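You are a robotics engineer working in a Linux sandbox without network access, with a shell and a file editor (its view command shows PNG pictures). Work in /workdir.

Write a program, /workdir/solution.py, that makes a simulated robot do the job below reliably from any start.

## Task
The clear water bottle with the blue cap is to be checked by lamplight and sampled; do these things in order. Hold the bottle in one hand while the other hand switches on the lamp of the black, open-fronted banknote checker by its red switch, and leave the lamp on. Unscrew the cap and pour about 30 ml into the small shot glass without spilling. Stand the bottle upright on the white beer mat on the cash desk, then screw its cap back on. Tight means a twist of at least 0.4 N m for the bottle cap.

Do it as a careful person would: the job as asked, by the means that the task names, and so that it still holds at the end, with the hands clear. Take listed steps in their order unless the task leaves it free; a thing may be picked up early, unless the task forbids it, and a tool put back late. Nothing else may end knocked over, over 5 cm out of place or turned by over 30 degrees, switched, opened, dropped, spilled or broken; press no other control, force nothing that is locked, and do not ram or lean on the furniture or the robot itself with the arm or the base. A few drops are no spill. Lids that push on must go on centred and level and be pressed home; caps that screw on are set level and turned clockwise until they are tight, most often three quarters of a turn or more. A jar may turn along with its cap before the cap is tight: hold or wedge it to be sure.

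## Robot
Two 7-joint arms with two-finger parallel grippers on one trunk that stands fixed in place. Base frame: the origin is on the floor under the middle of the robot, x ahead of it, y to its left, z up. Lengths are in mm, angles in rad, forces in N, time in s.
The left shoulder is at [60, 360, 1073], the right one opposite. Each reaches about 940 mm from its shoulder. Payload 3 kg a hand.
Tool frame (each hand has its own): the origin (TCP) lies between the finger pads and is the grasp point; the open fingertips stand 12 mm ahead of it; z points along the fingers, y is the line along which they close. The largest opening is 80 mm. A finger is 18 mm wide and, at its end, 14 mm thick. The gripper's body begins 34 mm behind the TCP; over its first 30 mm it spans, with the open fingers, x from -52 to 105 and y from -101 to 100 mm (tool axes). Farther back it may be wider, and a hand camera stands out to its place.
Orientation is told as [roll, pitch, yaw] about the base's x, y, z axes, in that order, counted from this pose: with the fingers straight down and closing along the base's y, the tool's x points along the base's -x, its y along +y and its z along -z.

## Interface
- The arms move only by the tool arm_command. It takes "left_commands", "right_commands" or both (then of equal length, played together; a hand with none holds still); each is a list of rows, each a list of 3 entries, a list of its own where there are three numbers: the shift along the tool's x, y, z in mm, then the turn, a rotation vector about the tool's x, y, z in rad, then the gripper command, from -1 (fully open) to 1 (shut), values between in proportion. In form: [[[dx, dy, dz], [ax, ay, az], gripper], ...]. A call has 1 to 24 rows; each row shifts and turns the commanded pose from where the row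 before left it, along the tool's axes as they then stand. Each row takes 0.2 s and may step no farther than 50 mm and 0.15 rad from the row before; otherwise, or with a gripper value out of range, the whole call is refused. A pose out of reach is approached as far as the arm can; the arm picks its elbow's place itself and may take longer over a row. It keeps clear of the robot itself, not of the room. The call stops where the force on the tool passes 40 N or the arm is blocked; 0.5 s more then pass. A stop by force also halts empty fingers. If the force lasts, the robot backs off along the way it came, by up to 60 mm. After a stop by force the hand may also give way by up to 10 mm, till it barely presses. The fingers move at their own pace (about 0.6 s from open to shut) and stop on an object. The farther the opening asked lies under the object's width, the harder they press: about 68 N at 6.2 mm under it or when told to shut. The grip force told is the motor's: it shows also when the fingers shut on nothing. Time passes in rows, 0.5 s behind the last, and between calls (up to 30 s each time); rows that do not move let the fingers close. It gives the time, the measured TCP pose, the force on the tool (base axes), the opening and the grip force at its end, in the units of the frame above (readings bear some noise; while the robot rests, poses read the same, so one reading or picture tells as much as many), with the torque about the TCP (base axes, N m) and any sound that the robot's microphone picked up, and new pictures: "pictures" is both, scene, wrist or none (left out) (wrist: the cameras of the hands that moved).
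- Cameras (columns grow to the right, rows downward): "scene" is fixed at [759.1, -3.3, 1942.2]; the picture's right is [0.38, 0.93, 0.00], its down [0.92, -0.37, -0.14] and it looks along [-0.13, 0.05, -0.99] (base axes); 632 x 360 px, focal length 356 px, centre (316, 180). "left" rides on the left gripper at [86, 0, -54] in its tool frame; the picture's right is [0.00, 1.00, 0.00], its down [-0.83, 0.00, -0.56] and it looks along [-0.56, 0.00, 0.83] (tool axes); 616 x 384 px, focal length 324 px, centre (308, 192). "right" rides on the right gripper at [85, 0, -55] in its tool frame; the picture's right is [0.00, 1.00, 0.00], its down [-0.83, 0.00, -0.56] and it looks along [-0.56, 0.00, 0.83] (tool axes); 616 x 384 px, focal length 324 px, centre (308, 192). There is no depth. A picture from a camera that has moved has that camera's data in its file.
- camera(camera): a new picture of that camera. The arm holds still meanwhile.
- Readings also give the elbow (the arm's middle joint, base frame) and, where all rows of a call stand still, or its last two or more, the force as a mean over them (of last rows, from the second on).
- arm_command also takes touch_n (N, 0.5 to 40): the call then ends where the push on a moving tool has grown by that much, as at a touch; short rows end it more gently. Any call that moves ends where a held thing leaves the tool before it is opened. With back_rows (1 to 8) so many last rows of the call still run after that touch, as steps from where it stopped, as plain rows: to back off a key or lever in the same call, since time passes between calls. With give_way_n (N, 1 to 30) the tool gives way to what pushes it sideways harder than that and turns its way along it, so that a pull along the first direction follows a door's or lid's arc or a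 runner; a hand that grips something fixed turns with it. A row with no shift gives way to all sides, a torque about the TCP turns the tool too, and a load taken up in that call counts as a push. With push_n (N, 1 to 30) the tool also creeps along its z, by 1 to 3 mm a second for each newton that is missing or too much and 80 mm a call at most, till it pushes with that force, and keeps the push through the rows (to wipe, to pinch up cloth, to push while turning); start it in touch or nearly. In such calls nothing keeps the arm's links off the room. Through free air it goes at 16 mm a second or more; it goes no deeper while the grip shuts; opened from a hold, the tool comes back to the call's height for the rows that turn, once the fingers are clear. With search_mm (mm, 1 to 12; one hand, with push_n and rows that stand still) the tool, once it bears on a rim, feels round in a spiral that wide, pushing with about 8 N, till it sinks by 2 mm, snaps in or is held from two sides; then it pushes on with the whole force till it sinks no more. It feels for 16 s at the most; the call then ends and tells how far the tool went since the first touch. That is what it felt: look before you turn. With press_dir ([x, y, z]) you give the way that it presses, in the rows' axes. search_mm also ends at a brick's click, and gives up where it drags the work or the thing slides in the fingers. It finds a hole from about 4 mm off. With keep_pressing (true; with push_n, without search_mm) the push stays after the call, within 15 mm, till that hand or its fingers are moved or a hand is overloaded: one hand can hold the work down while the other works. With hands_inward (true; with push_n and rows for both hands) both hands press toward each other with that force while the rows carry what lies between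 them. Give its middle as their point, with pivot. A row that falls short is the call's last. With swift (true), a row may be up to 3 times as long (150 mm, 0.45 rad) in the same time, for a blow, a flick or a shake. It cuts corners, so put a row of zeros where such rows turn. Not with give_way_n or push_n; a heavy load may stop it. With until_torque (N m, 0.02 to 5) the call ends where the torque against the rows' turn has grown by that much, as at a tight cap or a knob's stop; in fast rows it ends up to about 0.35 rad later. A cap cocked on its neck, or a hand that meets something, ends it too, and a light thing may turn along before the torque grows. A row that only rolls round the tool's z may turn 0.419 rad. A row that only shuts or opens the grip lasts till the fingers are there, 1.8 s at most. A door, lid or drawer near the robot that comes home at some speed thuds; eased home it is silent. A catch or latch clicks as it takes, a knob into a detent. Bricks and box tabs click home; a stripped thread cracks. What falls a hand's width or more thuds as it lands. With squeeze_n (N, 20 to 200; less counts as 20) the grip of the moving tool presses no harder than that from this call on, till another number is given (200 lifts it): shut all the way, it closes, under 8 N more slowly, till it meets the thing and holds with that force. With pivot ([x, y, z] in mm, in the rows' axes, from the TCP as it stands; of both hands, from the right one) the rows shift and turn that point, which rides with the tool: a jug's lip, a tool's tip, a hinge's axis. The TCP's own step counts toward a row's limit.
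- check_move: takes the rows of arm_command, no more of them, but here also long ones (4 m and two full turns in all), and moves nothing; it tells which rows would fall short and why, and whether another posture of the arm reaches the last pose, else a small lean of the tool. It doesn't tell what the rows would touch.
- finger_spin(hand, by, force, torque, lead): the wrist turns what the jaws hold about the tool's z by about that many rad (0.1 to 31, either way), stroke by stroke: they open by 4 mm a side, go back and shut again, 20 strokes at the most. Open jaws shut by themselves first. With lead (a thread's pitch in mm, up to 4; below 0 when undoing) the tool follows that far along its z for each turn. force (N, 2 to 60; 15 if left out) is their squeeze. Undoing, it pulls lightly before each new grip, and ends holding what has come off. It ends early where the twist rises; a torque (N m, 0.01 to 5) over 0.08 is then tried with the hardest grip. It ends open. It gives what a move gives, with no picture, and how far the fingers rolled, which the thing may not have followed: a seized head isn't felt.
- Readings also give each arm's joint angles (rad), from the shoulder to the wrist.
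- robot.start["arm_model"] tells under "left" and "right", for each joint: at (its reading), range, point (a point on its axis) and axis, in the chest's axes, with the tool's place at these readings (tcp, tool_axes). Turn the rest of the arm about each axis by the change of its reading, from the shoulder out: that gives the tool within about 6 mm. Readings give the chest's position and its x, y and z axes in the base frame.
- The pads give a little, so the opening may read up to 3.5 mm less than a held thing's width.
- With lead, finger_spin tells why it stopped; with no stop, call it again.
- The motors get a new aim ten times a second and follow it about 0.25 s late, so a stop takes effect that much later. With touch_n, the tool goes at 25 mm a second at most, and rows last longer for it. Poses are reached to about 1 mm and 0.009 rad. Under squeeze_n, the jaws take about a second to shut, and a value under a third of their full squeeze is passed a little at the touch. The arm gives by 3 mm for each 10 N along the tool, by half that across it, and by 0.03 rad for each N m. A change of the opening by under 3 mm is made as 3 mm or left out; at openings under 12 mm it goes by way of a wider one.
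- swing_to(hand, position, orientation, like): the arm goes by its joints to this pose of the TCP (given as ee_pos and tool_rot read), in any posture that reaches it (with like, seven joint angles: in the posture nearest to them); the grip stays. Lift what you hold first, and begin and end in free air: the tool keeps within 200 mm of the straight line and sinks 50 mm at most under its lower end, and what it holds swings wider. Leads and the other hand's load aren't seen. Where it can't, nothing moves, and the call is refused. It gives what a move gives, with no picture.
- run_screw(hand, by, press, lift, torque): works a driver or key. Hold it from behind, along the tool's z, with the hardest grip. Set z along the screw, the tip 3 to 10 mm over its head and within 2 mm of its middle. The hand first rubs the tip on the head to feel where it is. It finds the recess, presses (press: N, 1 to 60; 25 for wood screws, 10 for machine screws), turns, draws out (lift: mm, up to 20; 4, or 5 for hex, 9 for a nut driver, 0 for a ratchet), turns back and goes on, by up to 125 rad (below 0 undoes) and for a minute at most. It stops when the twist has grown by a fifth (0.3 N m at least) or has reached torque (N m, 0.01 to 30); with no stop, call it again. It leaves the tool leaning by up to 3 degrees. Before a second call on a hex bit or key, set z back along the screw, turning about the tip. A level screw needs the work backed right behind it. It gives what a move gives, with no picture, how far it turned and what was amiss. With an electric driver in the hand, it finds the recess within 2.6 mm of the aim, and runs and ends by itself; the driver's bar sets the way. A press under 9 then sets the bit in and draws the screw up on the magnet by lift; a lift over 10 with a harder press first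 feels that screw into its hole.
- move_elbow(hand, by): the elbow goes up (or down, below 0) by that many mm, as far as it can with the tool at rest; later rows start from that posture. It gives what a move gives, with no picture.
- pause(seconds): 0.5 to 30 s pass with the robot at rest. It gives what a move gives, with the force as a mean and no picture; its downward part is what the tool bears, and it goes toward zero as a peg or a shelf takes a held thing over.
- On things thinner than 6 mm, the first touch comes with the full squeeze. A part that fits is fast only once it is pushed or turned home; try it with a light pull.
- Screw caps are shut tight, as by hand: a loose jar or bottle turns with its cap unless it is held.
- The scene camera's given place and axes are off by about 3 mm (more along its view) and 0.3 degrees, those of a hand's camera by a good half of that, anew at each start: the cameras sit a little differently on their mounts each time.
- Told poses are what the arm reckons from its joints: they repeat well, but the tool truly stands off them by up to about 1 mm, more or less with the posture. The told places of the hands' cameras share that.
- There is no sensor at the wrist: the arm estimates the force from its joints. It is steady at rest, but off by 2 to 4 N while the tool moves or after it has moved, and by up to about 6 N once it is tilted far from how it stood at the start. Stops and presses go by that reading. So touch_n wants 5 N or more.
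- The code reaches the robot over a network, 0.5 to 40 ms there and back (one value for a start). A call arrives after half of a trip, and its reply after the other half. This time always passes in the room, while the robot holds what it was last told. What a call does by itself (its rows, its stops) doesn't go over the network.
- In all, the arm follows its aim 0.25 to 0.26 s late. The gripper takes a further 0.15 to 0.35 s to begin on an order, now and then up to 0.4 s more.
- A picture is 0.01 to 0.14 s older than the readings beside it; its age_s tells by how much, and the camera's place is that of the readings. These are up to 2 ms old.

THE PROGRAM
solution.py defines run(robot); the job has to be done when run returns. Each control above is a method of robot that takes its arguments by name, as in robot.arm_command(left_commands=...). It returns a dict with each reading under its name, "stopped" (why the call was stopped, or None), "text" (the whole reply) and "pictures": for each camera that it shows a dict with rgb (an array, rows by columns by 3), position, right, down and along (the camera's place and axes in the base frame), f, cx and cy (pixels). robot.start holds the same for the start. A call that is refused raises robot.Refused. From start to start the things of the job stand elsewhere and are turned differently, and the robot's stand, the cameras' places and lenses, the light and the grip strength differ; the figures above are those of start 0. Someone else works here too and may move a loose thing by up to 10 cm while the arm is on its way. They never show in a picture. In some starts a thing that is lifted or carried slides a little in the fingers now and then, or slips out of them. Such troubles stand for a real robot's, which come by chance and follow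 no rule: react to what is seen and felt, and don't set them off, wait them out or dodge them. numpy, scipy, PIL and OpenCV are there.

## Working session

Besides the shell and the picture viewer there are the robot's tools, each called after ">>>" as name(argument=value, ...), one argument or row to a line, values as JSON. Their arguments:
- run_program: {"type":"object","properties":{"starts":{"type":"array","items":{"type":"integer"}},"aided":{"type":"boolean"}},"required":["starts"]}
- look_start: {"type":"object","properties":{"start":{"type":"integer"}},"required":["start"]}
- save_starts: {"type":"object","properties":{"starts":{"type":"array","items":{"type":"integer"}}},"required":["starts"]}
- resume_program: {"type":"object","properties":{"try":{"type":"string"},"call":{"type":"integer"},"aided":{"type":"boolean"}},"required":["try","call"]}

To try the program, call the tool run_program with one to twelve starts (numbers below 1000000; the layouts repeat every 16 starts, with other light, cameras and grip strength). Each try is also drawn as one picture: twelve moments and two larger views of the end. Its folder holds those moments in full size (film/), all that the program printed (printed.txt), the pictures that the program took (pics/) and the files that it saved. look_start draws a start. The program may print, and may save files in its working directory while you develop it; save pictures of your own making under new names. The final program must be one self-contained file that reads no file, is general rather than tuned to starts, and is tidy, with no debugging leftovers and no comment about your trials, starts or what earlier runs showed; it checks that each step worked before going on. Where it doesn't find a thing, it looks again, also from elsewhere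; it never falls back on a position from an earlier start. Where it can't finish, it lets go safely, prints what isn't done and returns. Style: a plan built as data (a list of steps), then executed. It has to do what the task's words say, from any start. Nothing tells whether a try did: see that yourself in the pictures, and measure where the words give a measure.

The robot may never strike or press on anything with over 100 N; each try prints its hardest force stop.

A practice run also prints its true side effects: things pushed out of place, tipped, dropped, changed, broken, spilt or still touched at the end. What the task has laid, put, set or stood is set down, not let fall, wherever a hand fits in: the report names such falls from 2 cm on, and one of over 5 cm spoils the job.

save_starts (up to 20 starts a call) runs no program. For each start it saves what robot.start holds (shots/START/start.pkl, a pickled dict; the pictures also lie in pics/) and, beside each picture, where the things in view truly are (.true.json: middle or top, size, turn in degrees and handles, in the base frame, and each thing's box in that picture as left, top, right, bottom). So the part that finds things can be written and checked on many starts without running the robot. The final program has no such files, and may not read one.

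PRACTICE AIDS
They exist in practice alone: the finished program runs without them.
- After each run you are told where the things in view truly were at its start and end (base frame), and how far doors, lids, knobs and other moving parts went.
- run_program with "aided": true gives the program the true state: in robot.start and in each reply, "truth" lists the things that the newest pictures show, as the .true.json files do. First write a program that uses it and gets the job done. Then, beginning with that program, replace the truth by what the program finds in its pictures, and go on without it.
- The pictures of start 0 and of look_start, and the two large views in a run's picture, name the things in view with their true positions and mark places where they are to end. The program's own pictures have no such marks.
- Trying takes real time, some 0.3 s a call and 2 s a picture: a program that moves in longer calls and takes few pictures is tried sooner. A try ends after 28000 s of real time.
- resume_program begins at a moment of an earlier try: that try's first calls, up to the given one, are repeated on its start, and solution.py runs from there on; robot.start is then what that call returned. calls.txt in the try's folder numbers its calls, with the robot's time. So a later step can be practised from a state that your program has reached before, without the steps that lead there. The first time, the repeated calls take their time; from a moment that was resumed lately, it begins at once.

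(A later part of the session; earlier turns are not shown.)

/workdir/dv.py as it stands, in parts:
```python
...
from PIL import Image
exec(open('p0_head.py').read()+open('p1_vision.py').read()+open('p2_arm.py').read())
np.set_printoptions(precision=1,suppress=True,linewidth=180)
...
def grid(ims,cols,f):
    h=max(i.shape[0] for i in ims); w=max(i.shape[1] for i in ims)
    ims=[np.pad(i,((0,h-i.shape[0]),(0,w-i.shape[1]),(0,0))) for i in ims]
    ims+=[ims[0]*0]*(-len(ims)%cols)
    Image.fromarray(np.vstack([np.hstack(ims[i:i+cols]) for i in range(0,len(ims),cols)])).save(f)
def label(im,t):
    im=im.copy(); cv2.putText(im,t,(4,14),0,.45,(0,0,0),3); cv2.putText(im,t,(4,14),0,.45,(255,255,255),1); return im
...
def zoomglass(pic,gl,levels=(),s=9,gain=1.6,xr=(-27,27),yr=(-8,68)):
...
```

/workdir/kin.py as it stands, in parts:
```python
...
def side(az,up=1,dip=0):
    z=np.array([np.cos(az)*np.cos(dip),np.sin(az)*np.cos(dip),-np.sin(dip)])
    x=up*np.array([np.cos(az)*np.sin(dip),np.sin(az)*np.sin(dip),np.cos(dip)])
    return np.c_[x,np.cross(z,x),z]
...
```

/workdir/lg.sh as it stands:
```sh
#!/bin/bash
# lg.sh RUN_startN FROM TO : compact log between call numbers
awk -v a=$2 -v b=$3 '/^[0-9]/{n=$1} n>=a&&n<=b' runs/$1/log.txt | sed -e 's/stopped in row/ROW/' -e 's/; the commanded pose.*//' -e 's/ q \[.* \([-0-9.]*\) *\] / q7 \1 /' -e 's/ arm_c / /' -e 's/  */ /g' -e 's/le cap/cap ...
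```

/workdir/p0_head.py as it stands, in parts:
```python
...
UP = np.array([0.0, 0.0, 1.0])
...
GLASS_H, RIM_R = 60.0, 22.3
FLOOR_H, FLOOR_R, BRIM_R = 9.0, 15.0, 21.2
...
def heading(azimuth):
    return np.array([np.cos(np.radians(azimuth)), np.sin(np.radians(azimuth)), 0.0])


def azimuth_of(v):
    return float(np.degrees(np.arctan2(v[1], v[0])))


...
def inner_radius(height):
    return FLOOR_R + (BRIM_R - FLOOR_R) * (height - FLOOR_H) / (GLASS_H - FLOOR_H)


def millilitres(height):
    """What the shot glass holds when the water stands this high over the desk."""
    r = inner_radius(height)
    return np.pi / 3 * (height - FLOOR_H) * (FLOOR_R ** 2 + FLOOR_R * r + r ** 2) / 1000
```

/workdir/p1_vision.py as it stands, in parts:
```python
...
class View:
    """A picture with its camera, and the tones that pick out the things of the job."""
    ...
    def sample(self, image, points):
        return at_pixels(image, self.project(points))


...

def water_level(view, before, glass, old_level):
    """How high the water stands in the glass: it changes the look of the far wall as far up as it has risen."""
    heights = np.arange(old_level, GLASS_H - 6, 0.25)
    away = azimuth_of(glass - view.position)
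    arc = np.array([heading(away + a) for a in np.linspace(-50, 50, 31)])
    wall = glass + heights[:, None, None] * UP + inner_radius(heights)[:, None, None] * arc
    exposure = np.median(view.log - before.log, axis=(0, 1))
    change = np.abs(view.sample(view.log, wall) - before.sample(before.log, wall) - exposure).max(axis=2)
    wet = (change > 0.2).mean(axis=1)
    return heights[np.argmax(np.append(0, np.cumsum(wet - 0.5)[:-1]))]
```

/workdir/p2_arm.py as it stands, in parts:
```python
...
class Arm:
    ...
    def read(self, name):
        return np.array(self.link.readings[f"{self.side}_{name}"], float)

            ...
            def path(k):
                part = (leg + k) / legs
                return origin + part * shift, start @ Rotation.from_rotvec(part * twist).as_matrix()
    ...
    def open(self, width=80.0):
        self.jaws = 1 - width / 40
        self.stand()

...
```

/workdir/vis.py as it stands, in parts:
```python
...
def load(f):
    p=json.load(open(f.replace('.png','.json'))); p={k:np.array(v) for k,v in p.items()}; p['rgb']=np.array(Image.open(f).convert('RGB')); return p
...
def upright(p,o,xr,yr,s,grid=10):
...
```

```bash
cd /workdir && ./lg.sh 012_start1 16 22; ./lg.sh 012_start10 16 26; ./lg.sh 012_start7 79 98; ./lg.sh 012_start7 213 224 230; ./lg.sh 012_start12 192 200 230
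```

```text
16 t13 hold_bottle:508 l [ 582.4 154.8 1018.4] F [ 3.9 -0.2 1.1] Tz -0.07 w 68.6 79.9 q7 0.5  | true bottle [ 584 152 1019] tilt 1 yaw -40 in hand [ 0.6 -0.1 3.2] cap [ 583 151 1133] tilt 1 yaw -40 
18 t14.5 hold_bottle:511 l [ 582.1 155.1 1041.2] F [ 2.6 -0.3 -5.5] Tz -0.13 w 68.4 79.9 q7 0.5  | true bottle [ 583 152 1023] tilt 0 yaw -41 in hand [-18.2 0.7 3.1] cap [ 584 153 1137] tilt 0 yaw -41 
 !! SLID water bottle [ 0.6 -0.1 3.2] -> [-18.2 0.7 3.1]
20 t17.2 light_lamp:539 swing r [ 848.8 -102.4 1134.7] F [-0.9 1. -2.6] Tz -0.17 w 68.4 79.9 q7 -0.6  | true bottle [ 583 152 1023] tilt 0 yaw -41 in hand [-18.3 0.8 2.9] cap [ 584 153 1137] tilt 0 yaw -41 
22 t20.5 light_lamp:540 r [ 848.9 -102.3 1134.5] F [-0.2 0.1 -2.3] Tz -0.05 w 68.4 0.5 q7 -0.6  | true bottle [ 583 152 1023] tilt 0 yaw -41 in hand [-18.3 0.8 2.9] cap [ 584 152 1137] tilt 0 yaw -41 


16 t13.3 hold_bottle:508 l [ 798.4 337.4 1017.5] F [ 0.8 -1.2 -1. ] Tz 0.1 w 69.1 79.9 q7 0.5  | true bottle [ 800 336 1019] tilt 0 yaw 63 in hand [1.5 0.3 2.1] cap [ 800 336 1133] tilt 0 yaw 63 
18 t16 hold_bottle:511 l [ 798.7 336.8 1041.3] F [-0.4 -2.5 -2.5] Tz 0.16 w 67.8 79.9 q7 0.6  | true bottle [ 809 330 1020] tilt 3 yaw 48 in hand [-21.3 0.5 12.4] cap [ 813 334 1134] tilt 3 yaw 48 
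 !! SLID water bottle [1.5 0.3 2.1] -> [-21.3 0.5 12.4]
20 t18.4 light_lamp:539 swing r [ 856.2 -55. 1134.6] F [-0.9 1.4 -1.5] Tz -0.19 w 67.8 79.9 q7 -0.3  | true bottle [ 809 330 1020] tilt 3 yaw 48 in hand [-21.5 0.6 12.6] cap [ 813 334 1134] tilt 3 yaw 48 
22 t21.8 light_lamp:540 r [ 856.5 -54.9 1134.6] F [ 0.9 0.3 -0.6] Tz -0.12 w 67.8 0.8 q7 -0.3  | true bottle [ 809 330 1021] tilt 3 yaw 48 in hand [-20.6 0.3 12.6] cap [ 812 334 1134] tilt 3 yaw 48 
24 t23.3 light_lamp:541/carry:526 l [ 697. 337.5 1041.6] F [ 2.1 -4.1 -2.1] Tz 0.28 w 67.5 0.8 q7 0.5  | true bottle [ 707 331 1021] tilt 3 yaw 48 in hand [-20.6 0.2 11.9] cap [ 711 335 1134] tilt 3 yaw 48 
26 t26.2 light_lamp:541/carry:526 l [ 760.1 102.6 1043.3] F [ 2. -3. -5.2] Tz 0.16 w 67.5 0.8 q7 0.8  | true bottle [ 764 91 1022] tilt 3 yaw 10 in hand [-21.3 0.4 12.2] cap [ 769 92 1136] tilt 3 yaw 10 


79 t73.9 pour:652/bring_to_glass:621 r [ 599.5 -3.7 1212.2] F [ 1.3 -0.3 -0.6] Tz -0.06 w 67.3 31.6 q7 0.1  | true bottle [ 600 -2 1042] tilt 0 yaw -40 in hand [0.6 0.1 5.2] cap [ 598 -3 1205] tilt 1 yaw 54 in hand [0.9 1.2 7.2]
81 t76.2 pour:652/bring_to_glass:622 r [ 478.1 -198.8 1212. ] F [ 1.3 1. -1.1] Tz -0.24 w 67.3 31.3 q7 -0.1  | true bottle [ 600 -2 1042] tilt 0 yaw -40 in hand [ 0.5 -0. 5.2] cap [ 477 -199 1202] tilt 1 yaw 53 in hand [ 1. 0.2 10. ]
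 !! SLID bottcap [0.9 1.2 7.2] -> [ 1. 0.2 10. ]
83 t77.3 pour:652/bring_to_glass:623 swing r [ 480.1 -199.7 1280.3] F [ 0.9 -0.2 -1.3] Tz -0.2 w 67.3 31.3 q7 -0.1  | true bottle [ 600 -2 1042] tilt 0 yaw -40 in hand [0.6 0.2 5.3] cap [ 479 -200 1270] tilt 0 yaw 56 in hand [ 1.1 0.3 10.3]
85 t79.8 pour:652/bring_to_glass:624 r [ 620.7 -286.2 1086.7] F [ 2. 0.4 -1.4] Tz -0.08 w 67.3 31.3 q7 -0.6  | true bottle [ 600 -2 1042] tilt 0 yaw -40 in hand [0.5 0.1 5.3] cap [ 621 -285 1074] tilt 11 yaw 62 in hand [ 1.5 0.8 12.6]
87 pour:652/bring_to_glass:625/seek:446 look right | true bottle [ 600 -2 1042] tilt 0 yaw -40 in hand [0.5 0.1 5.3] cap [ 622 -285 1074] tilt 11 yaw 62 in hand [ 0.7 0.2 12.8]
 find RIM [ 692.8 -235. 960. ] score 0.73 err [-0.2 1. 0. ]
88 t82.3 pour:652/bring_to_glass:626 r [ 631.3 -265.9 1080.8] F [ 1.2 2.1 -0.8] Tz -0.1 w 67.3 31.3 q7 -1.7  | true bottle [ 600 -1 1042] tilt 0 yaw -40 in hand [ 0.5 -0. 4.4] cap [ 639 -261 1072] tilt 52 yaw 65 in hand [ 1.3 0.8 12.6]
90 t85.5 pour:652/bring_to_glass:627/carry:526 l [ 720.5 -126.1 1041.2] F [-1.4 -1.4 -4.3] Tz 0.16 w 67.3 31.3 q7 0.9  | true bottle [ 721 -131 1032] tilt 1 yaw -40 in hand [-9.3 -0.1 4.7] cap [ 639 -261 1072] tilt 52 yaw 65 in hand [ 1.3 0.5 12.4]
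 !! SLID water bottle [ 0.5 -0. 4.4] -> [-9.3 -0.1 4.7]
92 pour:652/bring_to_glass:628 look right | true bottle [ 721 -131 1032] tilt 1 yaw -40 in hand [-9.3 -0.1 4.7] cap [ 639 -261 1072] tilt 52 yaw 65 in hand [ 1.3 0.5 12.4]
 find RIM [ 694.2 -234.7 960. ] score 0.79 err [1.2 1.3 0. ]
93 t86.5 pour:652/bring_to_glass:629 l [ 722.9 -125. 1032. ] F [-1.3 -2. -4.1] Tz 0.06 w 67.3 31.3 q7 0.8  | true bottle [ 723 -130 1023] tilt 1 yaw -40 in hand [-9.2 0.3 4.6] cap [ 639 -261 1072] tilt 52 yaw 65 in hand [ 1.3 0.3 12.5]
95 t90 pour:652/bring_to_glass:630/tilt_to:613 l [ 725.6 -114.5 1032.2] F [ 0.1 -1. -3.6] Tz 0.02 w 67.3 31.3 q7 1.1  | true bottle [ 728 -117 1019] tilt 33 yaw -37 in hand [-10.2 0.3 9.1] cap [ 639 -261 1072] tilt 52 yaw 65 in hand [ 1.3 0.5 12.4]
 !! SLID water bottle [-9.2 0.3 4.6] -> [-10.2 0.3 9.1]
97 t94.5 pour:652/bring_to_glass:631/tilt_to:613 l [ 722.9 -126.5 997.1] F [ 0.3 -1.2 -3.8] Tz 0.01 w 67.3 31.3 q7 1.5  | true bottle [ 727 -122 985] tilt 64 yaw -27 in hand [-10.2 0.3 8.9] cap [ 639 -261 1072] tilt 52 yaw 65 in hand [ 1.3 0.5 12.4]


213 t151.9 stand_on_mat:684 l [ 603.4 -72.1 1052.1] F [-0.4 -1. -4. ] Tz 0.04 w 67 31.3 q7 0.6  | true bottle [ 604 -82 1043] tilt 3 yaw -40 in hand [-9.6 0.3 9.5] cap [ 496 -166 1163] tilt 1 yaw 66 in hand [ 1.1 0.8 12.2]
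215 t152.9 stand_on_mat:684 l [ 604.3 -71.2 1052.4] F [-0.5 -1.7 -2.9] Tz 0.04 w 67 31.3 q7 0.7  | true bottle [ 605 -81 1043] tilt 3 yaw -40 in hand [-9.8 0.1 9.4] cap [ 496 -166 1163] tilt 1 yaw 66 in hand [ 1.1 0.8 12.2]
217 t156.5 stand_on_mat:685 l [ 604.1 -71.3 1031.4] F [-1.2 -1.2 -2.5] Tz 0.16 w 67 31.3 q7 0.6 ["ROW 15 (left hand): the force on the tool changed by as much as was asked | true bottle [ 605 -81 1022] tilt 3 yaw -40 in hand [-9.8
219 t157.6 stand_on_mat:687 l [ 604. -71.4 1031.8] F [-2. -1.2 1.7] Tz 0.19 w 79.9 31.3 q7 0.6 
 !! MOVED water bottle [605.0, -81.0, 1022.0] -> [599.0, -81.0, 1021.0]  | true bottle [ 599 -81 1021] tilt 0 yaw -38 in hand [-11.2 5.8 8.7] cap [ 496 -166 1163] tilt 1 yaw 66 in hand [ 1. 0.8 12.3]
221 t158.6 stand_on_mat:689 l [ 604.4 -70.9 1020.4] F [-2.4 -3. 2.1] Tz 0.25 w 79.9 31.3 q7 0.6  | true bottle [ 599 -81 1021] tilt 0 yaw -38 in hand [0.6 6.2 9.6] cap [ 496 -166 1163] tilt 1 yaw 66 in hand [ 1. 0.8 12.3]
223 t159.9 stand_on_mat:690 l [ 604.8 -70.6 1019.6] F [-0.4 -2.5 0.2] Tz 0.18 w 67.3 31.3 q7 0.6 
 !! MOVED beer mat [605.0, -76.0, 901.0] -> [612.0, -76.0, 901.0]  | true bottle [ 606 -81 1021] tilt 1 yaw -38 in hand [ 1.4 -0.3 10.5] cap [ 496 -166 1163] tilt 1 yaw 66 in hand [ 1. 0.8 12.3]


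192 t138.5 stand_on_mat:684 l [ 598.8 33.1 1039.8] F [-1.8 1.8 -8.1] Tz 0.14 w 67.6 31.2 q7 0.6  | true bottle [ 600 25 1041] tilt 3 yaw 114 in hand [ 0.8 -0.5 8.2] cap [ 487 -62 1169] tilt 1 yaw -141 in hand [-0.4 0.1 6.3]
194 t141.8 stand_on_mat:685 l [ 598.8 32.5 1020.1] F [-0.8 3.1 -6.5] Tz -0.06 w 67.6 31.2 q7 0.6 ["ROW 13 (left hand): the force on the tool changed by as much as was asked | true bottle [ 600 24 1022] tilt 3 yaw 114 in hand [ 1.5
196 t142.7 stand_on_mat:687 l [ 598.9 32.5 1020.2] F [-0.8 2.3 -2.2] Tz -0.02 w 79.4 31.2 q7 0.6 
 !! MOVED water bottle [600.0, 24.0, 1022.0] -> [600.0, 18.0, 1021.0]  | true bottle [ 600 18 1021] tilt 0 yaw 114 in hand [ 0.1 0.2 14.6] cap [ 487 -62 1169] tilt 1 yaw -141 in hand [-0.5 -0. 6.3]
198 t143.6 stand_on_mat:689 l [ 599.2 32.3 1020.2] F [-1. 0.3 -4.1] Tz -0.02 w 79.4 31.2 q7 0.6  | true bottle [ 600 18 1021] tilt 0 yaw 114 in hand [ 0.7 0.5 14.3] cap [ 487 -62 1169] tilt 1 yaw -141 in hand [-0.5 -0. 6.3]
200 t145 stand_on_mat:690 l [ 599.2 32.3 1020.2] F [-0.4 -0.2 -2.8] Tz -0.08 w 67.3 31.2 q7 0.6  | true bottle [ 601 18 1021] tilt 0 yaw 114 in hand [ 0.7 -0.5 14.4] cap [ 487 -62 1169] tilt 1 yaw -141 in hand [-0.5 -0. 6.3]
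```

```bash
cd /workdir && ./lg.sh 012_start6 211 228 300; ./lg.sh 012_start8 201 210 300; sed -n 18,22p runs/012_start1/calls.txt | cut -c1-200
```

```text
211 screw_on:700/sight_from_above:568 look right | true bottle [ 642 19 1021] tilt 0 yaw 40 in hand [ 1.1 -0.2 7.6] cap [ 642 24 1171] tilt 1 yaw 141 in hand [-1. 0.1 8.1]
 find RING [ 642.4 19.8 1124. ] score 0.99 err [0.4 0.8 0. ]
212 t156.5 screw_on:700/sight_from_above:567 r [ 641.2 23.7 1178.7] F [-1.2 0.2 -1.1] Tz -0.03 w 69 31.6 q7 -3.2  | true bottle [ 642 19 1021] tilt 0 yaw 40 in hand [ 1.1 -0.2 7.7] cap [ 640 22 1170] tilt 0 yaw -39 in hand [-2. 0.5 8.7]
214 screw_on:700/sight_from_above:568 look right | true bottle [ 642 19 1021] tilt 0 yaw 40 in hand [ 1.1 -0.2 7.7] cap [ 640 22 1170] tilt 0 yaw -39 in hand [-2. 0.5 8.7]
 find RING [ 640.2 19.5 1124. ] score 0.98 err [-1.8 0.5 0. ]
 meeting_point [ 641.3 19.7 1125.2]
215 screw_on:702 look right | true bottle [ 642 19 1021] tilt 0 yaw 40 in hand [ 1.1 -0.2 7.7] cap [ 640 22 1170] tilt 0 yaw -39 in hand [-2. 0.5 8.7]
 find LOOSE_CAP [ 640.4 23.9 1172.7] score 0.93 err [0.4 1.9 2.7]
216 t157.8 screw_on:703 r [ 641.6 20.1 1162.3] F [-0.5 -0.5 -1.2] Tz 0.12 w 69 31.6 q7 -3.2  | true bottle [ 642 19 1021] tilt 0 yaw 40 in hand [ 1.1 -0.2 7.6] cap [ 641 19 1154] tilt 0 yaw -39 in hand [-1.2 0.5 8.3]
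218 t160.2 screw_on:704 r [ 640.8 19.1 1145.6] F [ 0. 0.4 -1.2] Tz -0.05 w 69 31.6 q7 -3.2 ["ROW 9 (right hand): the force on the tool changed by as much as was asked | true bottle [ 641 19 1021] tilt 0 yaw 40 in hand [1. 0. 7.3] cap [ 640 18 1137] tilt 0 yaw -38 in hand [-1.4 0.3 8.6]
220 t161.8 screw_on:707 r [ 641.5 18.7 1145.4] F [ 0.5 0.9 -0.3] Tz -0.06 w 69 31.6 q7 -2.7 ['ROW 4 (right hand): the torque grew by the amount asked | true bottle [ 641 19 1021] tilt 0 yaw 40 in hand [1. 0.1 7.3] cap [ 640 18 1137] tilt 0 yaw -70 in hand [-1.6 0.5 8.4]
222 t162.8 screw_on:709 r [ 641.8 18.8 1148.5] F [-0.7 1.1 -1.3] Tz 0.01 w 69 31.6 q7 -3.3  | true bottle [ 641 19 1021] tilt 0 yaw 40 in hand [1.1 0.2 7.4] cap [ 641 18 1140] tilt 0 yaw -35 in hand [-1.2 0.1 8.5]
224 t163.8 screw_on:698 r [ 640.8 19.1 1179.1] F [-1.4 -0.5 -0.9] Tz 0.08 w 69 31.6 q7 -3.3  | true bottle [ 641 19 1021] tilt 0 yaw 40 in hand [1.1 0.3 7.5] cap [ 640 18 1171] tilt 0 yaw -35 in hand [-1.4 0.3 8.1]
226 t167.5 screw_on:699 r [ 640.8 20.8 1178.3] F [ 0.1 1.1 -0.2] Tz 0.15 w 69 31.6 q7 -3.6 ['right hand out of reach, approached as far as the arm can: row 10 (row 10: joint 7 at its end (1 is at the shoulder); short by 0 mm and 0.105 rad)'] | true bottle [ 641 19 1021] tilt 0 yaw 40 in hand [1.1 0.


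201 t167.2 screw_on:703 r [ 626.6 68.7 1161.8] F [-0.6 -0.3 -0.8] Tz -0.02 w 67.8 31.3 q7 -3.2  | true bottle [ 625 68 1021] tilt 0 yaw -103 in hand [1.4 0.6 2.6] cap [ 627 69 1155] tilt 0 yaw -1 in hand [0.5 0.1 6.8]
203 t168.8 screw_on:704 r [ 626. 68.8 1155.2] F [-1. -0.8 1.6] Tz -0.02 w 67.8 31.3 q7 -3.2 ["ROW 5 (right hand): the force on the tool changed by as much as was asked | true bottle [ 625 68 1021] tilt 0 yaw -103 in hand [1.4 0.5 2.6] cap [ 626 69 1149] tilt 0 yaw -1 in hand [ 0.2 -0.1 6.2]
205 t173.5 screw_on:706 r [ 624.9 67.7 1143.6] F [-0.7 0.4 0.4] Tz -0.28 w 67.8 31.3 q7 -3.2 ['the right tool went since the first touch: [-1.0, -1.1, -11.4]', 'ROW 5 (right hand): it sank and bears again, or is held from two sides | true bottle [ 625 68 1021] tilt 0 yaw -103 in hand [1.5 0.3 2.6] c
207 t175.8 screw_on:707 r [ 624.5 68.2 1143. ] F [-0.5 -1.5 -0.7] Tz -0.05 w 67.8 31.4 q7 -2.1 ['ROW 7 (right hand): the torque grew by the amount asked | true bottle [ 625 68 1021] tilt 0 yaw -103 in hand [1.5 0.2 2.6] cap [ 625 68 1137] tilt 0 yaw -68 in hand [0.5 0. 6. ]
209 t177.2 screw_on:709 r [ 624.6 67.6 1146. ] F [-1.6 -0.8 -0.6] Tz -0.1 w 67.8 31.3 q7 -3.3  | true bottle [ 625 68 1021] tilt 0 yaw -103 in hand [1.4 0.3 2.6] cap [ 625 68 1139] tilt 0 yaw 2 in hand [0.6 0.1 7. ]

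18 14.5 s arm_command
19 14.5 s camera
20 17.2 s swing_to
21 17.2 s camera
22 20.5 s arm_command
```

```bash
cd /workdir
cat > tv8.py <<'E'
from dv import *
import os
def pourpics(d):
    out=[]
    for f in sorted(glob.glob(d+'/*_right.pkl')):
        k=pickle.load(open(f,'rb'))
        if k['who'].startswith('pour') and '/' not in k['who']: k['n']=int(os.path.basename(f)[:3]); out.append(k)
    return out
if __name__=='__main__':
    ims=[]
    for d in sorted(glob.glob(f'runs/{sys.argv[1]}_start*')):
        P=pourpics(d)
        if not P: continue
        gl=P[-1]['state']['glass']; b=View(P[0]['pic'])
        L=[water_level(View(p['pic']),b,gl,FLOOR_H) for p in P[1:]]
        print(d[9:],' '.join('%.1f:%.0f'%(p['state']['tilt'],millilitres(l)) for p,l in zip(P[1:],L) if l>FLOOR_H+.5))
        im=zoomglass(P[-1]['pic'],gl,[(L[-1],inner_radius(L[-1]),(255,0,255))],s=5,gain=1.4,xr=(-30,30),yr=(-8,70))
        ims.append(label(im,d[9:]+' %.1f'%L[-1]))
    grid(ims,5,'v/levels.png')
E
python3 tv8.py 012
```

```text
start12 87.0:25 79.0:14
start14 84.0:11 84.0:14 84.0:20 84.0:22 84.0:24 84.4:36 76.4:33
start15 85.0:14 85.0:23 77.0:29
start3 85.0:7 85.0:13 85.0:17 85.0:21 85.0:26 85.0:28 85.0:35 77.0:29
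start4 84.0:10 84.0:14 84.0:20 84.0:23 84.0:26 84.4:34 76.4:32
start5 66.0:1 66.0:1 66.4:1 66.8:1 67.2:1 67.6:1 68.0:1 68.4:1 68.8:1 69.2:1 69.6:1 70.0:1 70.4:1 70.8:1 71.2:1 71.6:1 72.0:1 72.4:1 72.8:1 73.2:1 73.6:1 74.0:1 74.4:1 74.8:1 75.2:1 75.6:1 76.0:1 76.4:1 76.8:1 77.2:1 77.6:1 78.0:1 78.4:1 78.8:1 79.2:1 79.6:1 80.0:1 80.4:1 80.8:1 81.2:1 81.6:1 82.0:1 82.4:1 82.8:1 83.2:2 83.6:13 83.6:7 84.0:9 84.4:27 76.4:27
start6 83.0:6 83.4:15 83.4:24 83.4:28 75.4:32
start7 87.0:7 87.0:12 87.0:17 87.0:20 87.0:23 87.0:25 87.4:30 79.4:31
start8 80.0:7 80.0:10 80.0:14 80.0:25 80.0:36 72.0:22
start9 86.0:15 86.0:17 86.0:20 86.4:24 86.4:31 78.4:34
```

View /workdir/v/levels.png

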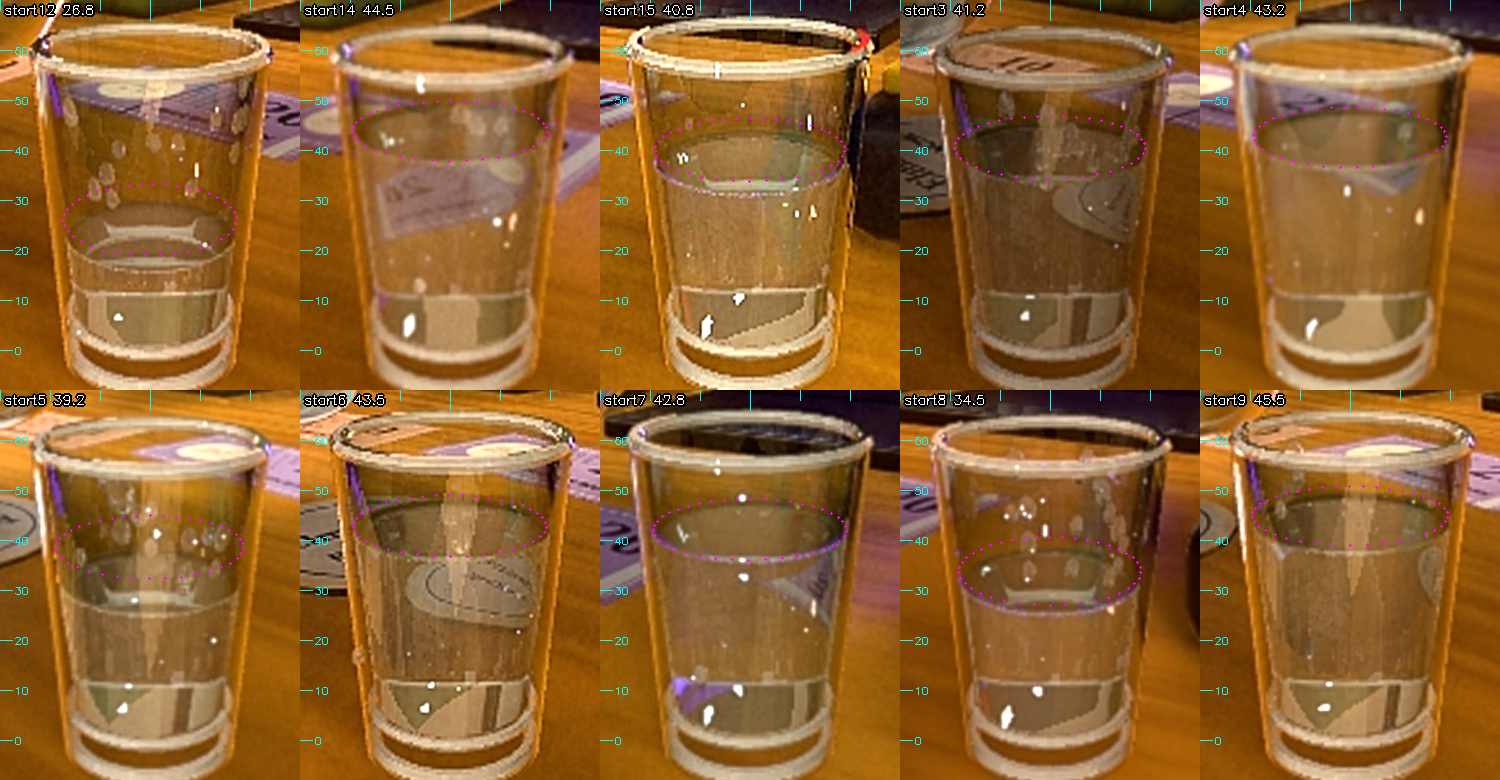

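```bash
cd /workdir && cat > tv9.py <<'E'
from tv8 import *
rows=[]
for s in sys.argv[2:]:
    P=pourpics(f'runs/{sys.argv[1]}_start{s}'); gl=P[-1]['state']['glass']
    b=upright(P[0]['pic'],gl,(-26,26),(-2,85),3,0).astype(float)
    top=[];bot=[]
    for p in P[-8:]:
        im=upright(p['pic'],gl,(-26,26),(-2,85),3,0).astype(float)
        top.append(label(np.clip(im*1.3,0,255).astype(np.uint8),'%s t%.1f'%(s,p['readings']['clock']%100)))
        d=np.log(im+8)-np.log(b+8)
        bot.append(np.clip(128+d*128,0,255).astype(np.uint8))
    rows+=top+bot
grid(rows,8,'v/seq.png')
E
python3 tv9.py 012 5 8
```

```text
(no output)
```

View /workdir/v/seq.png

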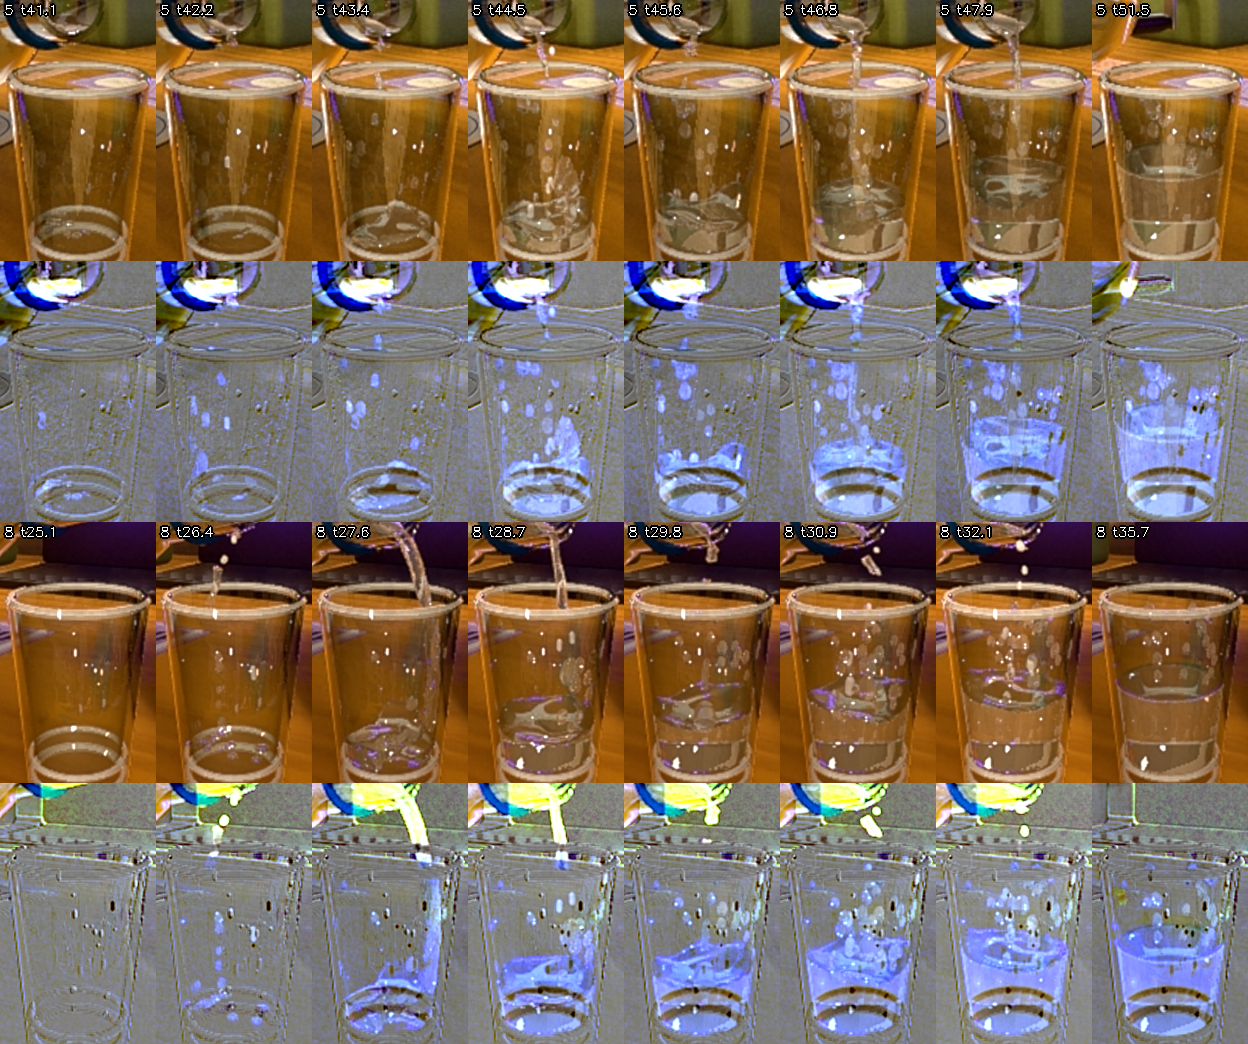

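```bash
cd /workdir && cat > tv10.py <<'E'
from tv8 import *
TRUE={12:23.5,14:44.3,15:38.1,3:40.8,4:43,5:32,6:42.8,7:42.7,8:32.2,9:44.4}
def lev(view,before,glass,old,thr=.2,pen=.6,q=25,arcw=55):
    heights = np.arange(old, GLASS_H - 4, 0.25)
    away = azimuth_of(glass - view.position)
    arc = np.array([heading(away + a) for a in np.linspace(-arcw, arcw, 41)])
    wall = glass + heights[:, None, None] * UP + inner_radius(heights)[:, None, None] * arc
    exposure = np.median(view.log - before.log, axis=(0, 1))
    change = np.abs(view.sample(view.log, wall) - before.sample(before.log, wall) - exposure).max(axis=2)
    run=np.cumsum((change>thr)-pen,axis=0)
    return np.percentile(heights[np.argmax(run,axis=0)],q)
D={}
for s in TRUE:
    P=pourpics(f'runs/012_start{s}'); D[s]=(P[-1]['state']['glass'],View(P[0]['pic']),[View(p['pic']) for p in P[-9:]])
for thr in (.15,.2,.25,.3):
  for pen in (.5,.7):
    for q in (15,30):
        e=np.array([lev(D[s][2][-1],D[s][1],D[s][0],FLOOR_H,thr,pen,q)-TRUE[s] for s in TRUE])
        print(thr,pen,q,e,'max %.1f'%abs(e).max())
for s in TRUE: print(s,[int(round(millilitres(lev(v,D[s][1],D[s][0],FLOOR_H,.2,.5,20)))) for v in D[s][2]],'true %.0f'%millilitres(TRUE[s]))
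E
python3 tv10.py
```

```text
0.15 0.5 15 [ 2.2 -2.3  0.9  0.2  0.2  2.8  0.2 -1.   0.8  0.1] max 2.8
0.15 0.5 30 [ 7.8 -0.   2.4  0.7  0.8  6.5  0.7 -0.5  2.3  0.9] max 7.8
0.15 0.7 15 [ 0.5 -2.3  0.4 -0.3  0.   1.  -9.3 -1.  -0.7 -0.1] max 9.3
0.15 0.7 30 [ 1.2 -2.   1.9  0.2  0.2  6.2  0.2 -0.5  0.8  0.4] max 6.2
0.2 0.5 15 [ 0.5 -2.8 -1.1 -0.3 -0.8  0.8 -5.8 -1.  -0.2 -0.4] max 5.8
0.2 0.5 30 [ 1.  -0.3  1.4 -0.   0.   6.   0.2 -0.7  1.  -0.1] max 6.0
0.2 0.7 15 [  0.   -3.3  -1.4  -0.5  -1.2   0.8 -11.3  -1.5  -3.7  -0.6] max 11.3
0.2 0.7 30 [ 0.8 -2.  -0.6 -0.3  0.   3.  -0.3 -1.  -0.2 -0.1] max 3.0
0.25 0.5 15 [ -0.2 -11.5  -1.4  -0.5  -0.8   0.8 -12.3  -1.5  -4.2  -0.9] max 12.3
0.25 0.5 30 [ 0.5 -2.  -0.6 -0.  -0.2  4.2 -0.  -1.  -0.5 -0.4] max 4.2
0.25 0.7 15 [ -0.2 -17.8  -1.9  -9.8  -2.    0.5 -12.8  -2.7  -4.2  -0.9] max 17.8
0.25 0.7 30 [ 0.5 -4.3 -1.4 -1.3 -0.2  1.2 -7.3 -1.2 -1.5 -0.4] max 7.3
0.3 0.5 15 [ -0.8 -18.   -1.9  -1.5  -2.2   0.5 -14.3  -6.   -4.5  -1.4] max 18.0
0.3 0.5 30 [  0.5  -4.3  -1.6  -0.5  -0.5   4.  -11.   -1.2  -1.   -0.6] max 11.0
0.3 0.7 15 [ -0.8 -18.3  -2.1 -12.   -8.2   0.2 -14.8  -7.7  -5.   -1.4] max 18.3
0.3 0.7 30 [  0.2 -17.5  -1.6  -9.   -5.5   0.8 -14.   -1.5  -2.2  -0.9] max 17.5
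12 [0, 0, 0, 0, 0, 0, 0, 8, 12] true 12
14 [0, 0, 8, 14, 17, 21, 23, 33, 30] true 33
15 [0, 0, 0, 0, 0, 0, 12, 21, 25] true 26
3 [0, 6, 12, 16, 20, 23, 24, 28, 28] true 29
4 [0, 0, 9, 14, 20, 22, 25, 31, 31] true 31
5 [1, 1, 1, 1, 4, 4, 9, 19, 22] true 19
6 [0, 0, 0, 0, 5, 14, 23, 27, 31] true 31
7 [0, 3, 11, 16, 19, 21, 24, 30, 30] true 31
8 [0, 0, 0, 2, 10, 12, 15, 19, 20] true 20
9 [0, 0, 0, 3, 13, 18, 23, 30, 33] true 33
```

```bash
cd /workdir && cat > tv10.py <<'E'
from tv8 import *
TRUE={12:23.5,14:44.3,15:38.1,3:40.8,4:43,5:32,6:42.8,7:42.7,8:32.2,9:44.4}
def maps(view,before,glass,old,w=.9):
    heights = np.arange(old-2, GLASS_H - 4, 0.25)
    away = azimuth_of(glass - view.position)
    arc = np.array([heading(away + a) for a in np.degrees(np.arcsin(np.linspace(-w, w, 41)))])
    wall = glass + heights[:, None, None] * UP + inner_radius(heights)[:, None, None] * arc
    exposure = np.median(view.log - before.log, axis=(0, 1))
    return heights,np.abs(view.sample(view.log, wall) - before.sample(before.log, wall) - exposure).max(axis=2)
def lev(view,before,glass,old,lo=.08,hi=.3,pen=.65,w=.9,edge=0):
    h,c=maps(view,before,glass,old,w)
    wet=((c-lo)/(hi-lo)).clip(0,1).mean(axis=1)
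    run=np.cumsum(wet-pen)*.25
    st=np.convolve(wet,np.r_[-np.ones(6),np.ones(6)]/6,'same'); st[:8]=0; st[-6:]=0
    return max(h[np.argmax(run+edge*st)],old)
D={}
for s in TRUE:
    P=pourpics(f'runs/012_start{s}'); D[s]=(P[-1]['state']['glass'],View(P[0]['pic']),[View(p['pic']) for p in P[-9:]])
R=[]
for lo,hi in ((.05,.25),(.08,.3),(.1,.2),(.1,.4)):
  for pen in (.5,.6,.7):
    for w in (.8,.92):
      for edge in (0,5,10):
        e=np.array([lev(D[s][2][-1],D[s][1],D[s][0],FLOOR_H,lo,hi,pen,w,edge)-TRUE[s] for s in TRUE])
        R.append((abs(e).max(),lo,hi,pen,w,edge,e))
for r in sorted(R,key=lambda r:r[0])[:14]: print('%.1f'%r[0],*r[1:])
ims=[]
for s in TRUE:
    h,c=maps(D[s][2][-1],D[s][1],D[s][0],FLOOR_H); im=cv2.resize((c[::-1]*400).clip(0,255).astype(np.uint8),(123,len(h)),interpolation=cv2.INTER_LINEAR)
    im=np.dstack([im]*3); y=int((h[-1]-TRUE[s])*4); im[y,:8]=(255,0,0); ims.append(label(im,str(s)))
grid(ims,10,'v/maps.png')
E
python3 tv10.py
```

```text
1.1 0.08 0.3 0.7 0.92 0 [ 0.8 -0.3 -1.1 -0.  -0.2  0.8  0.2 -0.7 -0.2 -0.4]
1.4 0.1 0.4 0.5 0.92 5 [ 0.8  0.2 -1.4 -0.   0.   0.8  0.5 -0.5  0.  -0.6]
1.4 0.1 0.4 0.5 0.92 10 [ 0.8  0.2 -1.4 -0.   0.   0.8  0.5 -0.5  0.  -0.6]
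1.4 0.1 0.4 0.6 0.8 5 [ 0.8  0.2 -1.4 -0.   0.   0.8  0.5 -0.5 -0.5 -0.6]
1.4 0.1 0.4 0.6 0.8 10 [ 0.8  0.2 -1.4 -0.   0.   0.8  0.5 -0.5 -0.5 -0.6]
1.4 0.1 0.4 0.6 0.92 5 [ 0.8 -0.  -1.4 -0.   0.   0.8  0.5 -0.5  0.  -0.6]
1.4 0.1 0.4 0.6 0.92 10 [ 0.8  0.2 -1.4 -0.   0.   0.8  0.5 -0.5  0.  -0.6]
1.4 0.1 0.4 0.7 0.8 5 [ 0.8  0.2 -1.4 -0.   0.   0.8  0.2 -0.5 -0.7 -0.6]
1.4 0.1 0.4 0.7 0.8 10 [ 0.8  0.2 -1.4 -0.   0.   0.8  0.5 -0.5 -0.7 -0.6]
1.4 0.1 0.4 0.7 0.92 5 [ 0.8 -0.  -1.4 -0.   0.   0.8  0.2 -0.7  0.  -0.6]
1.4 0.1 0.4 0.7 0.92 10 [ 0.8  0.2 -1.4 -0.   0.   0.8  0.5 -0.5  0.  -0.6]
1.9 0.1 0.2 0.7 0.92 0 [ 1.  -0.   1.9  0.5  0.   1.   0.5 -0.5  0.8  0.1]
2.0 0.08 0.3 0.7 0.8 0 [ 0.8 -2.  -1.4  0.2 -0.2  0.8 -0.  -0.7 -0.2 -0.4]
2.3 0.08 0.3 0.7 0.8 5 [ 0.8  0.2 -1.4  0.2  0.   0.8  0.5  0.   2.3 -0.1]
```

View /workdir/v/maps.png

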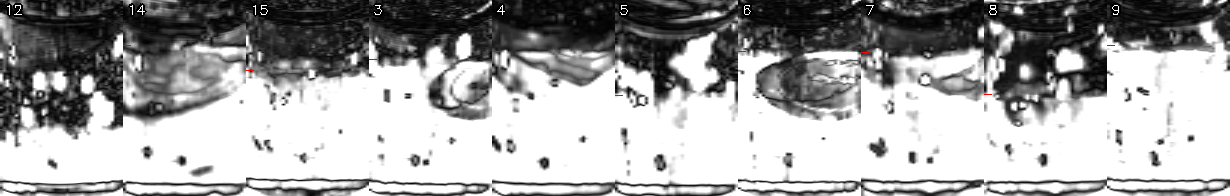

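```bash
cd /workdir && python3 - <<'E'
s=open('p1_vision.py').read()
a=s.index("def water_level")
s=s[:a]+'''def water_level(view, before, glass, old_level):
    """How high the water stands in the glass. It changes the look of the far wall over its whole width,
    up to a sharp edge; drops and the stream change only patches of it."""
    heights = np.arange(old_level - 2, GLASS_H - 4, 0.25)
    away = azimuth_of(glass - view.position)
    arc = np.array([heading(away + a) for a in np.degrees(np.arcsin(np.linspace(-0.92, 0.92, 41)))])
    wall = glass + heights[:, None, None] * UP + inner_radius(heights)[:, None, None] * arc
    exposure = np.median(view.log - before.log, axis=(0, 1))
    change = np.abs(view.sample(view.log, wall) - before.sample(before.log, wall) - exposure).max(axis=2)
    wet = np.interp(change, [0.1, 0.4], [0, 1]).mean(axis=1)
    edge = np.convolve(np.pad(wet, (6, 5), "edge"), np.repeat([-1, 1], 6) / 6, "valid")
    return max(heights[np.argmax(np.cumsum(wet - 0.55) + 20 * edge)], old_level)
'''
open('p1_vision.py','w').write(s)
E
python3 tv8.py 012 | sed 's/\(6[6-9]\|7[0-9]\)\.[0-9]:[01] //g' | cut -c1-200
cat > inhand.py <<'E'
import re,sys,glob
for d in sorted(glob.glob(f'runs/{sys.argv[1]}_start*')):
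    last=None;out=[];cl=None;co=[]
    for l in open(d+'/log.txt'):
        m=re.match(r'(\d+) (t\S+ )?([a-z_]+)',l)
        if m: cur=m.group(1)+m.group(3)[:4]
        m=re.search(r'true bottle \[[^]]*\] tilt \d+ yaw \S+ in hand \[([^]]*)\]',l)
        if m:
            v=[float(x) for x in m.group(1).split()]
            if last is None or max(abs(v[0]-last[0]),abs(v[2]-last[2]))>1.8: out.append('%s(%.0f,%.0f)'%(cur,v[0],v[2])); last=v
        m=re.search(r'le cap \[[^]]*\] tilt \d+ yaw \S+ in hand \[([^]]*)\]',l)
        if m:
            v=[float(x) for x in m.group(1).split()]
            if v[2]<20 and (cl is None or max(abs(v[0]-cl[0]),abs(v[2]-cl[2]))>2): co.append('%s(%.0f,%.0f)'%(cur,v[0],v[2])); cl=v
    print(d[9:],' '.join(out[:12]),'| CAP',' '.join(co[:8]))
E
python3 inhand.py 012; python3 inhand.py 011
cat > tv11.py <<'E'
from dv import *
ims=[]
for s in (3,5,12,14):
    for f in sorted(glob.glob(f'runs/012_start{s}/*_right.pkl')):
        d=pickle.load(open(f,'rb'))
        if d['who'].endswith('bring_to_glass:628') or d['who']=='stand_on_mat:682':
            ims.append(label(cv2.resize(np.ascontiguousarray(d['pic']['rgb'][::-1,::-1]),(462,288),interpolation=cv2.INTER_AREA),'%d %s'%(s,d['who'][-18:])))
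grid(ims[:6],3,'v/side.png')
E
python3 tv11.py; grep -h MAT_FRONT runs/012_start*/log.txt | awk '{printf "%s ", $0; if(NR%2==0)print ""}' | sed 's/find MAT_FRONT//g; s/  */ /g' | head
```

```text
start12 87.0:7 79.0:12
start14 84.0:8 84.0:14 84.0:20 84.0:22 84.0:24 84.4:28 76.4:33
start15 85.0:12 85.0:23 77.0:24
start3 85.0:6 85.0:13 85.0:17 85.0:20 85.0:23 85.0:24 85.0:28 77.0:29
start4 84.0:9 84.0:14 84.0:20 84.0:23 84.0:26 84.4:28 76.4:31
start5 80.0:1 80.4:1 80.8:1 81.2:1 81.6:1 82.0:1 82.4:1 82.8:1 83.2:2 83.6:3 83.6:7 84.0:8 84.4:16 76.4:20
start6 76.0:2 83.0:6 83.4:15 83.4:23 83.4:28 75.4:32
start7 87.0:7 87.0:12 87.0:17 87.0:19 87.0:23 87.0:26 87.4:30 79.4:30
start8 80.0:8 80.0:10 80.0:14 80.0:18 80.0:18 72.0:20
start9 67.0:2 68.0:2 69.0:2 82.0:2 84.0:2 85.0:2 86.0:17 86.0:18 86.4:23 86.4:30 78.4:32
start1 14hold(1,4) 18hold(-18,3) | CAP 
start10 14hold(1,3) 18hold(-21,12) | CAP 
start12 16hold(1,9) 196stan(0,15) | CAP 66unsc(-1,7)
start14 14hold(1,7) 194stan(0,12) | CAP 60unsc(0,5)
start15 14hold(1,5) | CAP 60unsc(-0,8)
start3 14hold(1,7) 212stan(-1,11) 214stan(1,11) | CAP 60unsc(1,5) 98pour(-1,6)
start4 14hold(2,8) 194stan(1,12) | CAP 60unsc(-1,7)
start5 14hold(1,3) | CAP 62unsc(3,5) 86pour(-0,6) 281stan(2,5)
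start6 14hold(2,6) | CAP 60unsc(-2,8)
start7 14hold(1,5) 90pour(-9,5) 95pour(-10,9) 221stan(1,10) | CAP 64unsc(2,8) 81pour(1,10) 85pour(2,13)
start8 16hold(2,2) | CAP 64unsc(-1,5) 83pour(1,6)
start9 16hold(1,5) | CAP 66unsc(1,8)
start11 14hold(1,3) 124stan(1,5) 185clea(0,3) | CAP 64unsc(1,4) 81_dry(1,6) 145scre(-2,6) 150scre(1,6)
start13 14hold(1,4) 66unsc(-4,4) 120stan(1,6) | CAP 62unsc(1,6)
start2 14hold(1,5) 120stan(-0,8) | CAP 62unsc(1,8)
start7 14hold(1,4) 120stan(-0,8) | CAP 62unsc(2,9) 131scre(2,13)
 [599.7 29.6 902. ] score 0.95 err [ 0.7 -0.4 0. ] [599.8 29.5 902. ] score 0.89 err [ 0.8 -0.5 0. ] 
 [ 602.1 -178.3 902. ] score 0.93 err [-0.9 -0.3 0. ] [ 602. -178.5 902. ] score 0.92 err [-1. -0.5 0. ] 
 [575.1 49.3 902. ] score 0.94 err [4.1 2.3 0. ] [575.1 49.3 902. ] score 0.94 err [4.1 2.3 0. ] 
 None score 0.05 err [642. -11.4 902. ] score 0.77 err [ 2. -1.4 0. ] 
 [642.3 -11.3 902. ] score 0.76 err [ 2.3 -1.3 0. ] [610.7 13.1 902. ] score 0.95 err [-1.3 2.1 0. ] 
 [610.5 13. 902. ] score 0.94 err [-1.5 2. 0. ] [642.7 25. 902. ] score 0.96 err [1.7 2. 0. ] 
 [642.8 25. 902. ] score 0.94 err [1.8 2. 0. ] [604.9 -74.3 902. ] score 0.94 err [-0.1 1.7 0. ] 
 [612.6 -74.2 902. ] score 0.95 err [0.6 1.8 0. ] [626.1 68.2 902. ] score 0.96 err [1.1 0.2 0. ] 
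 [626.2 68.2 902. ] score 0.94 err [1.2 0.2 0. ] 
```

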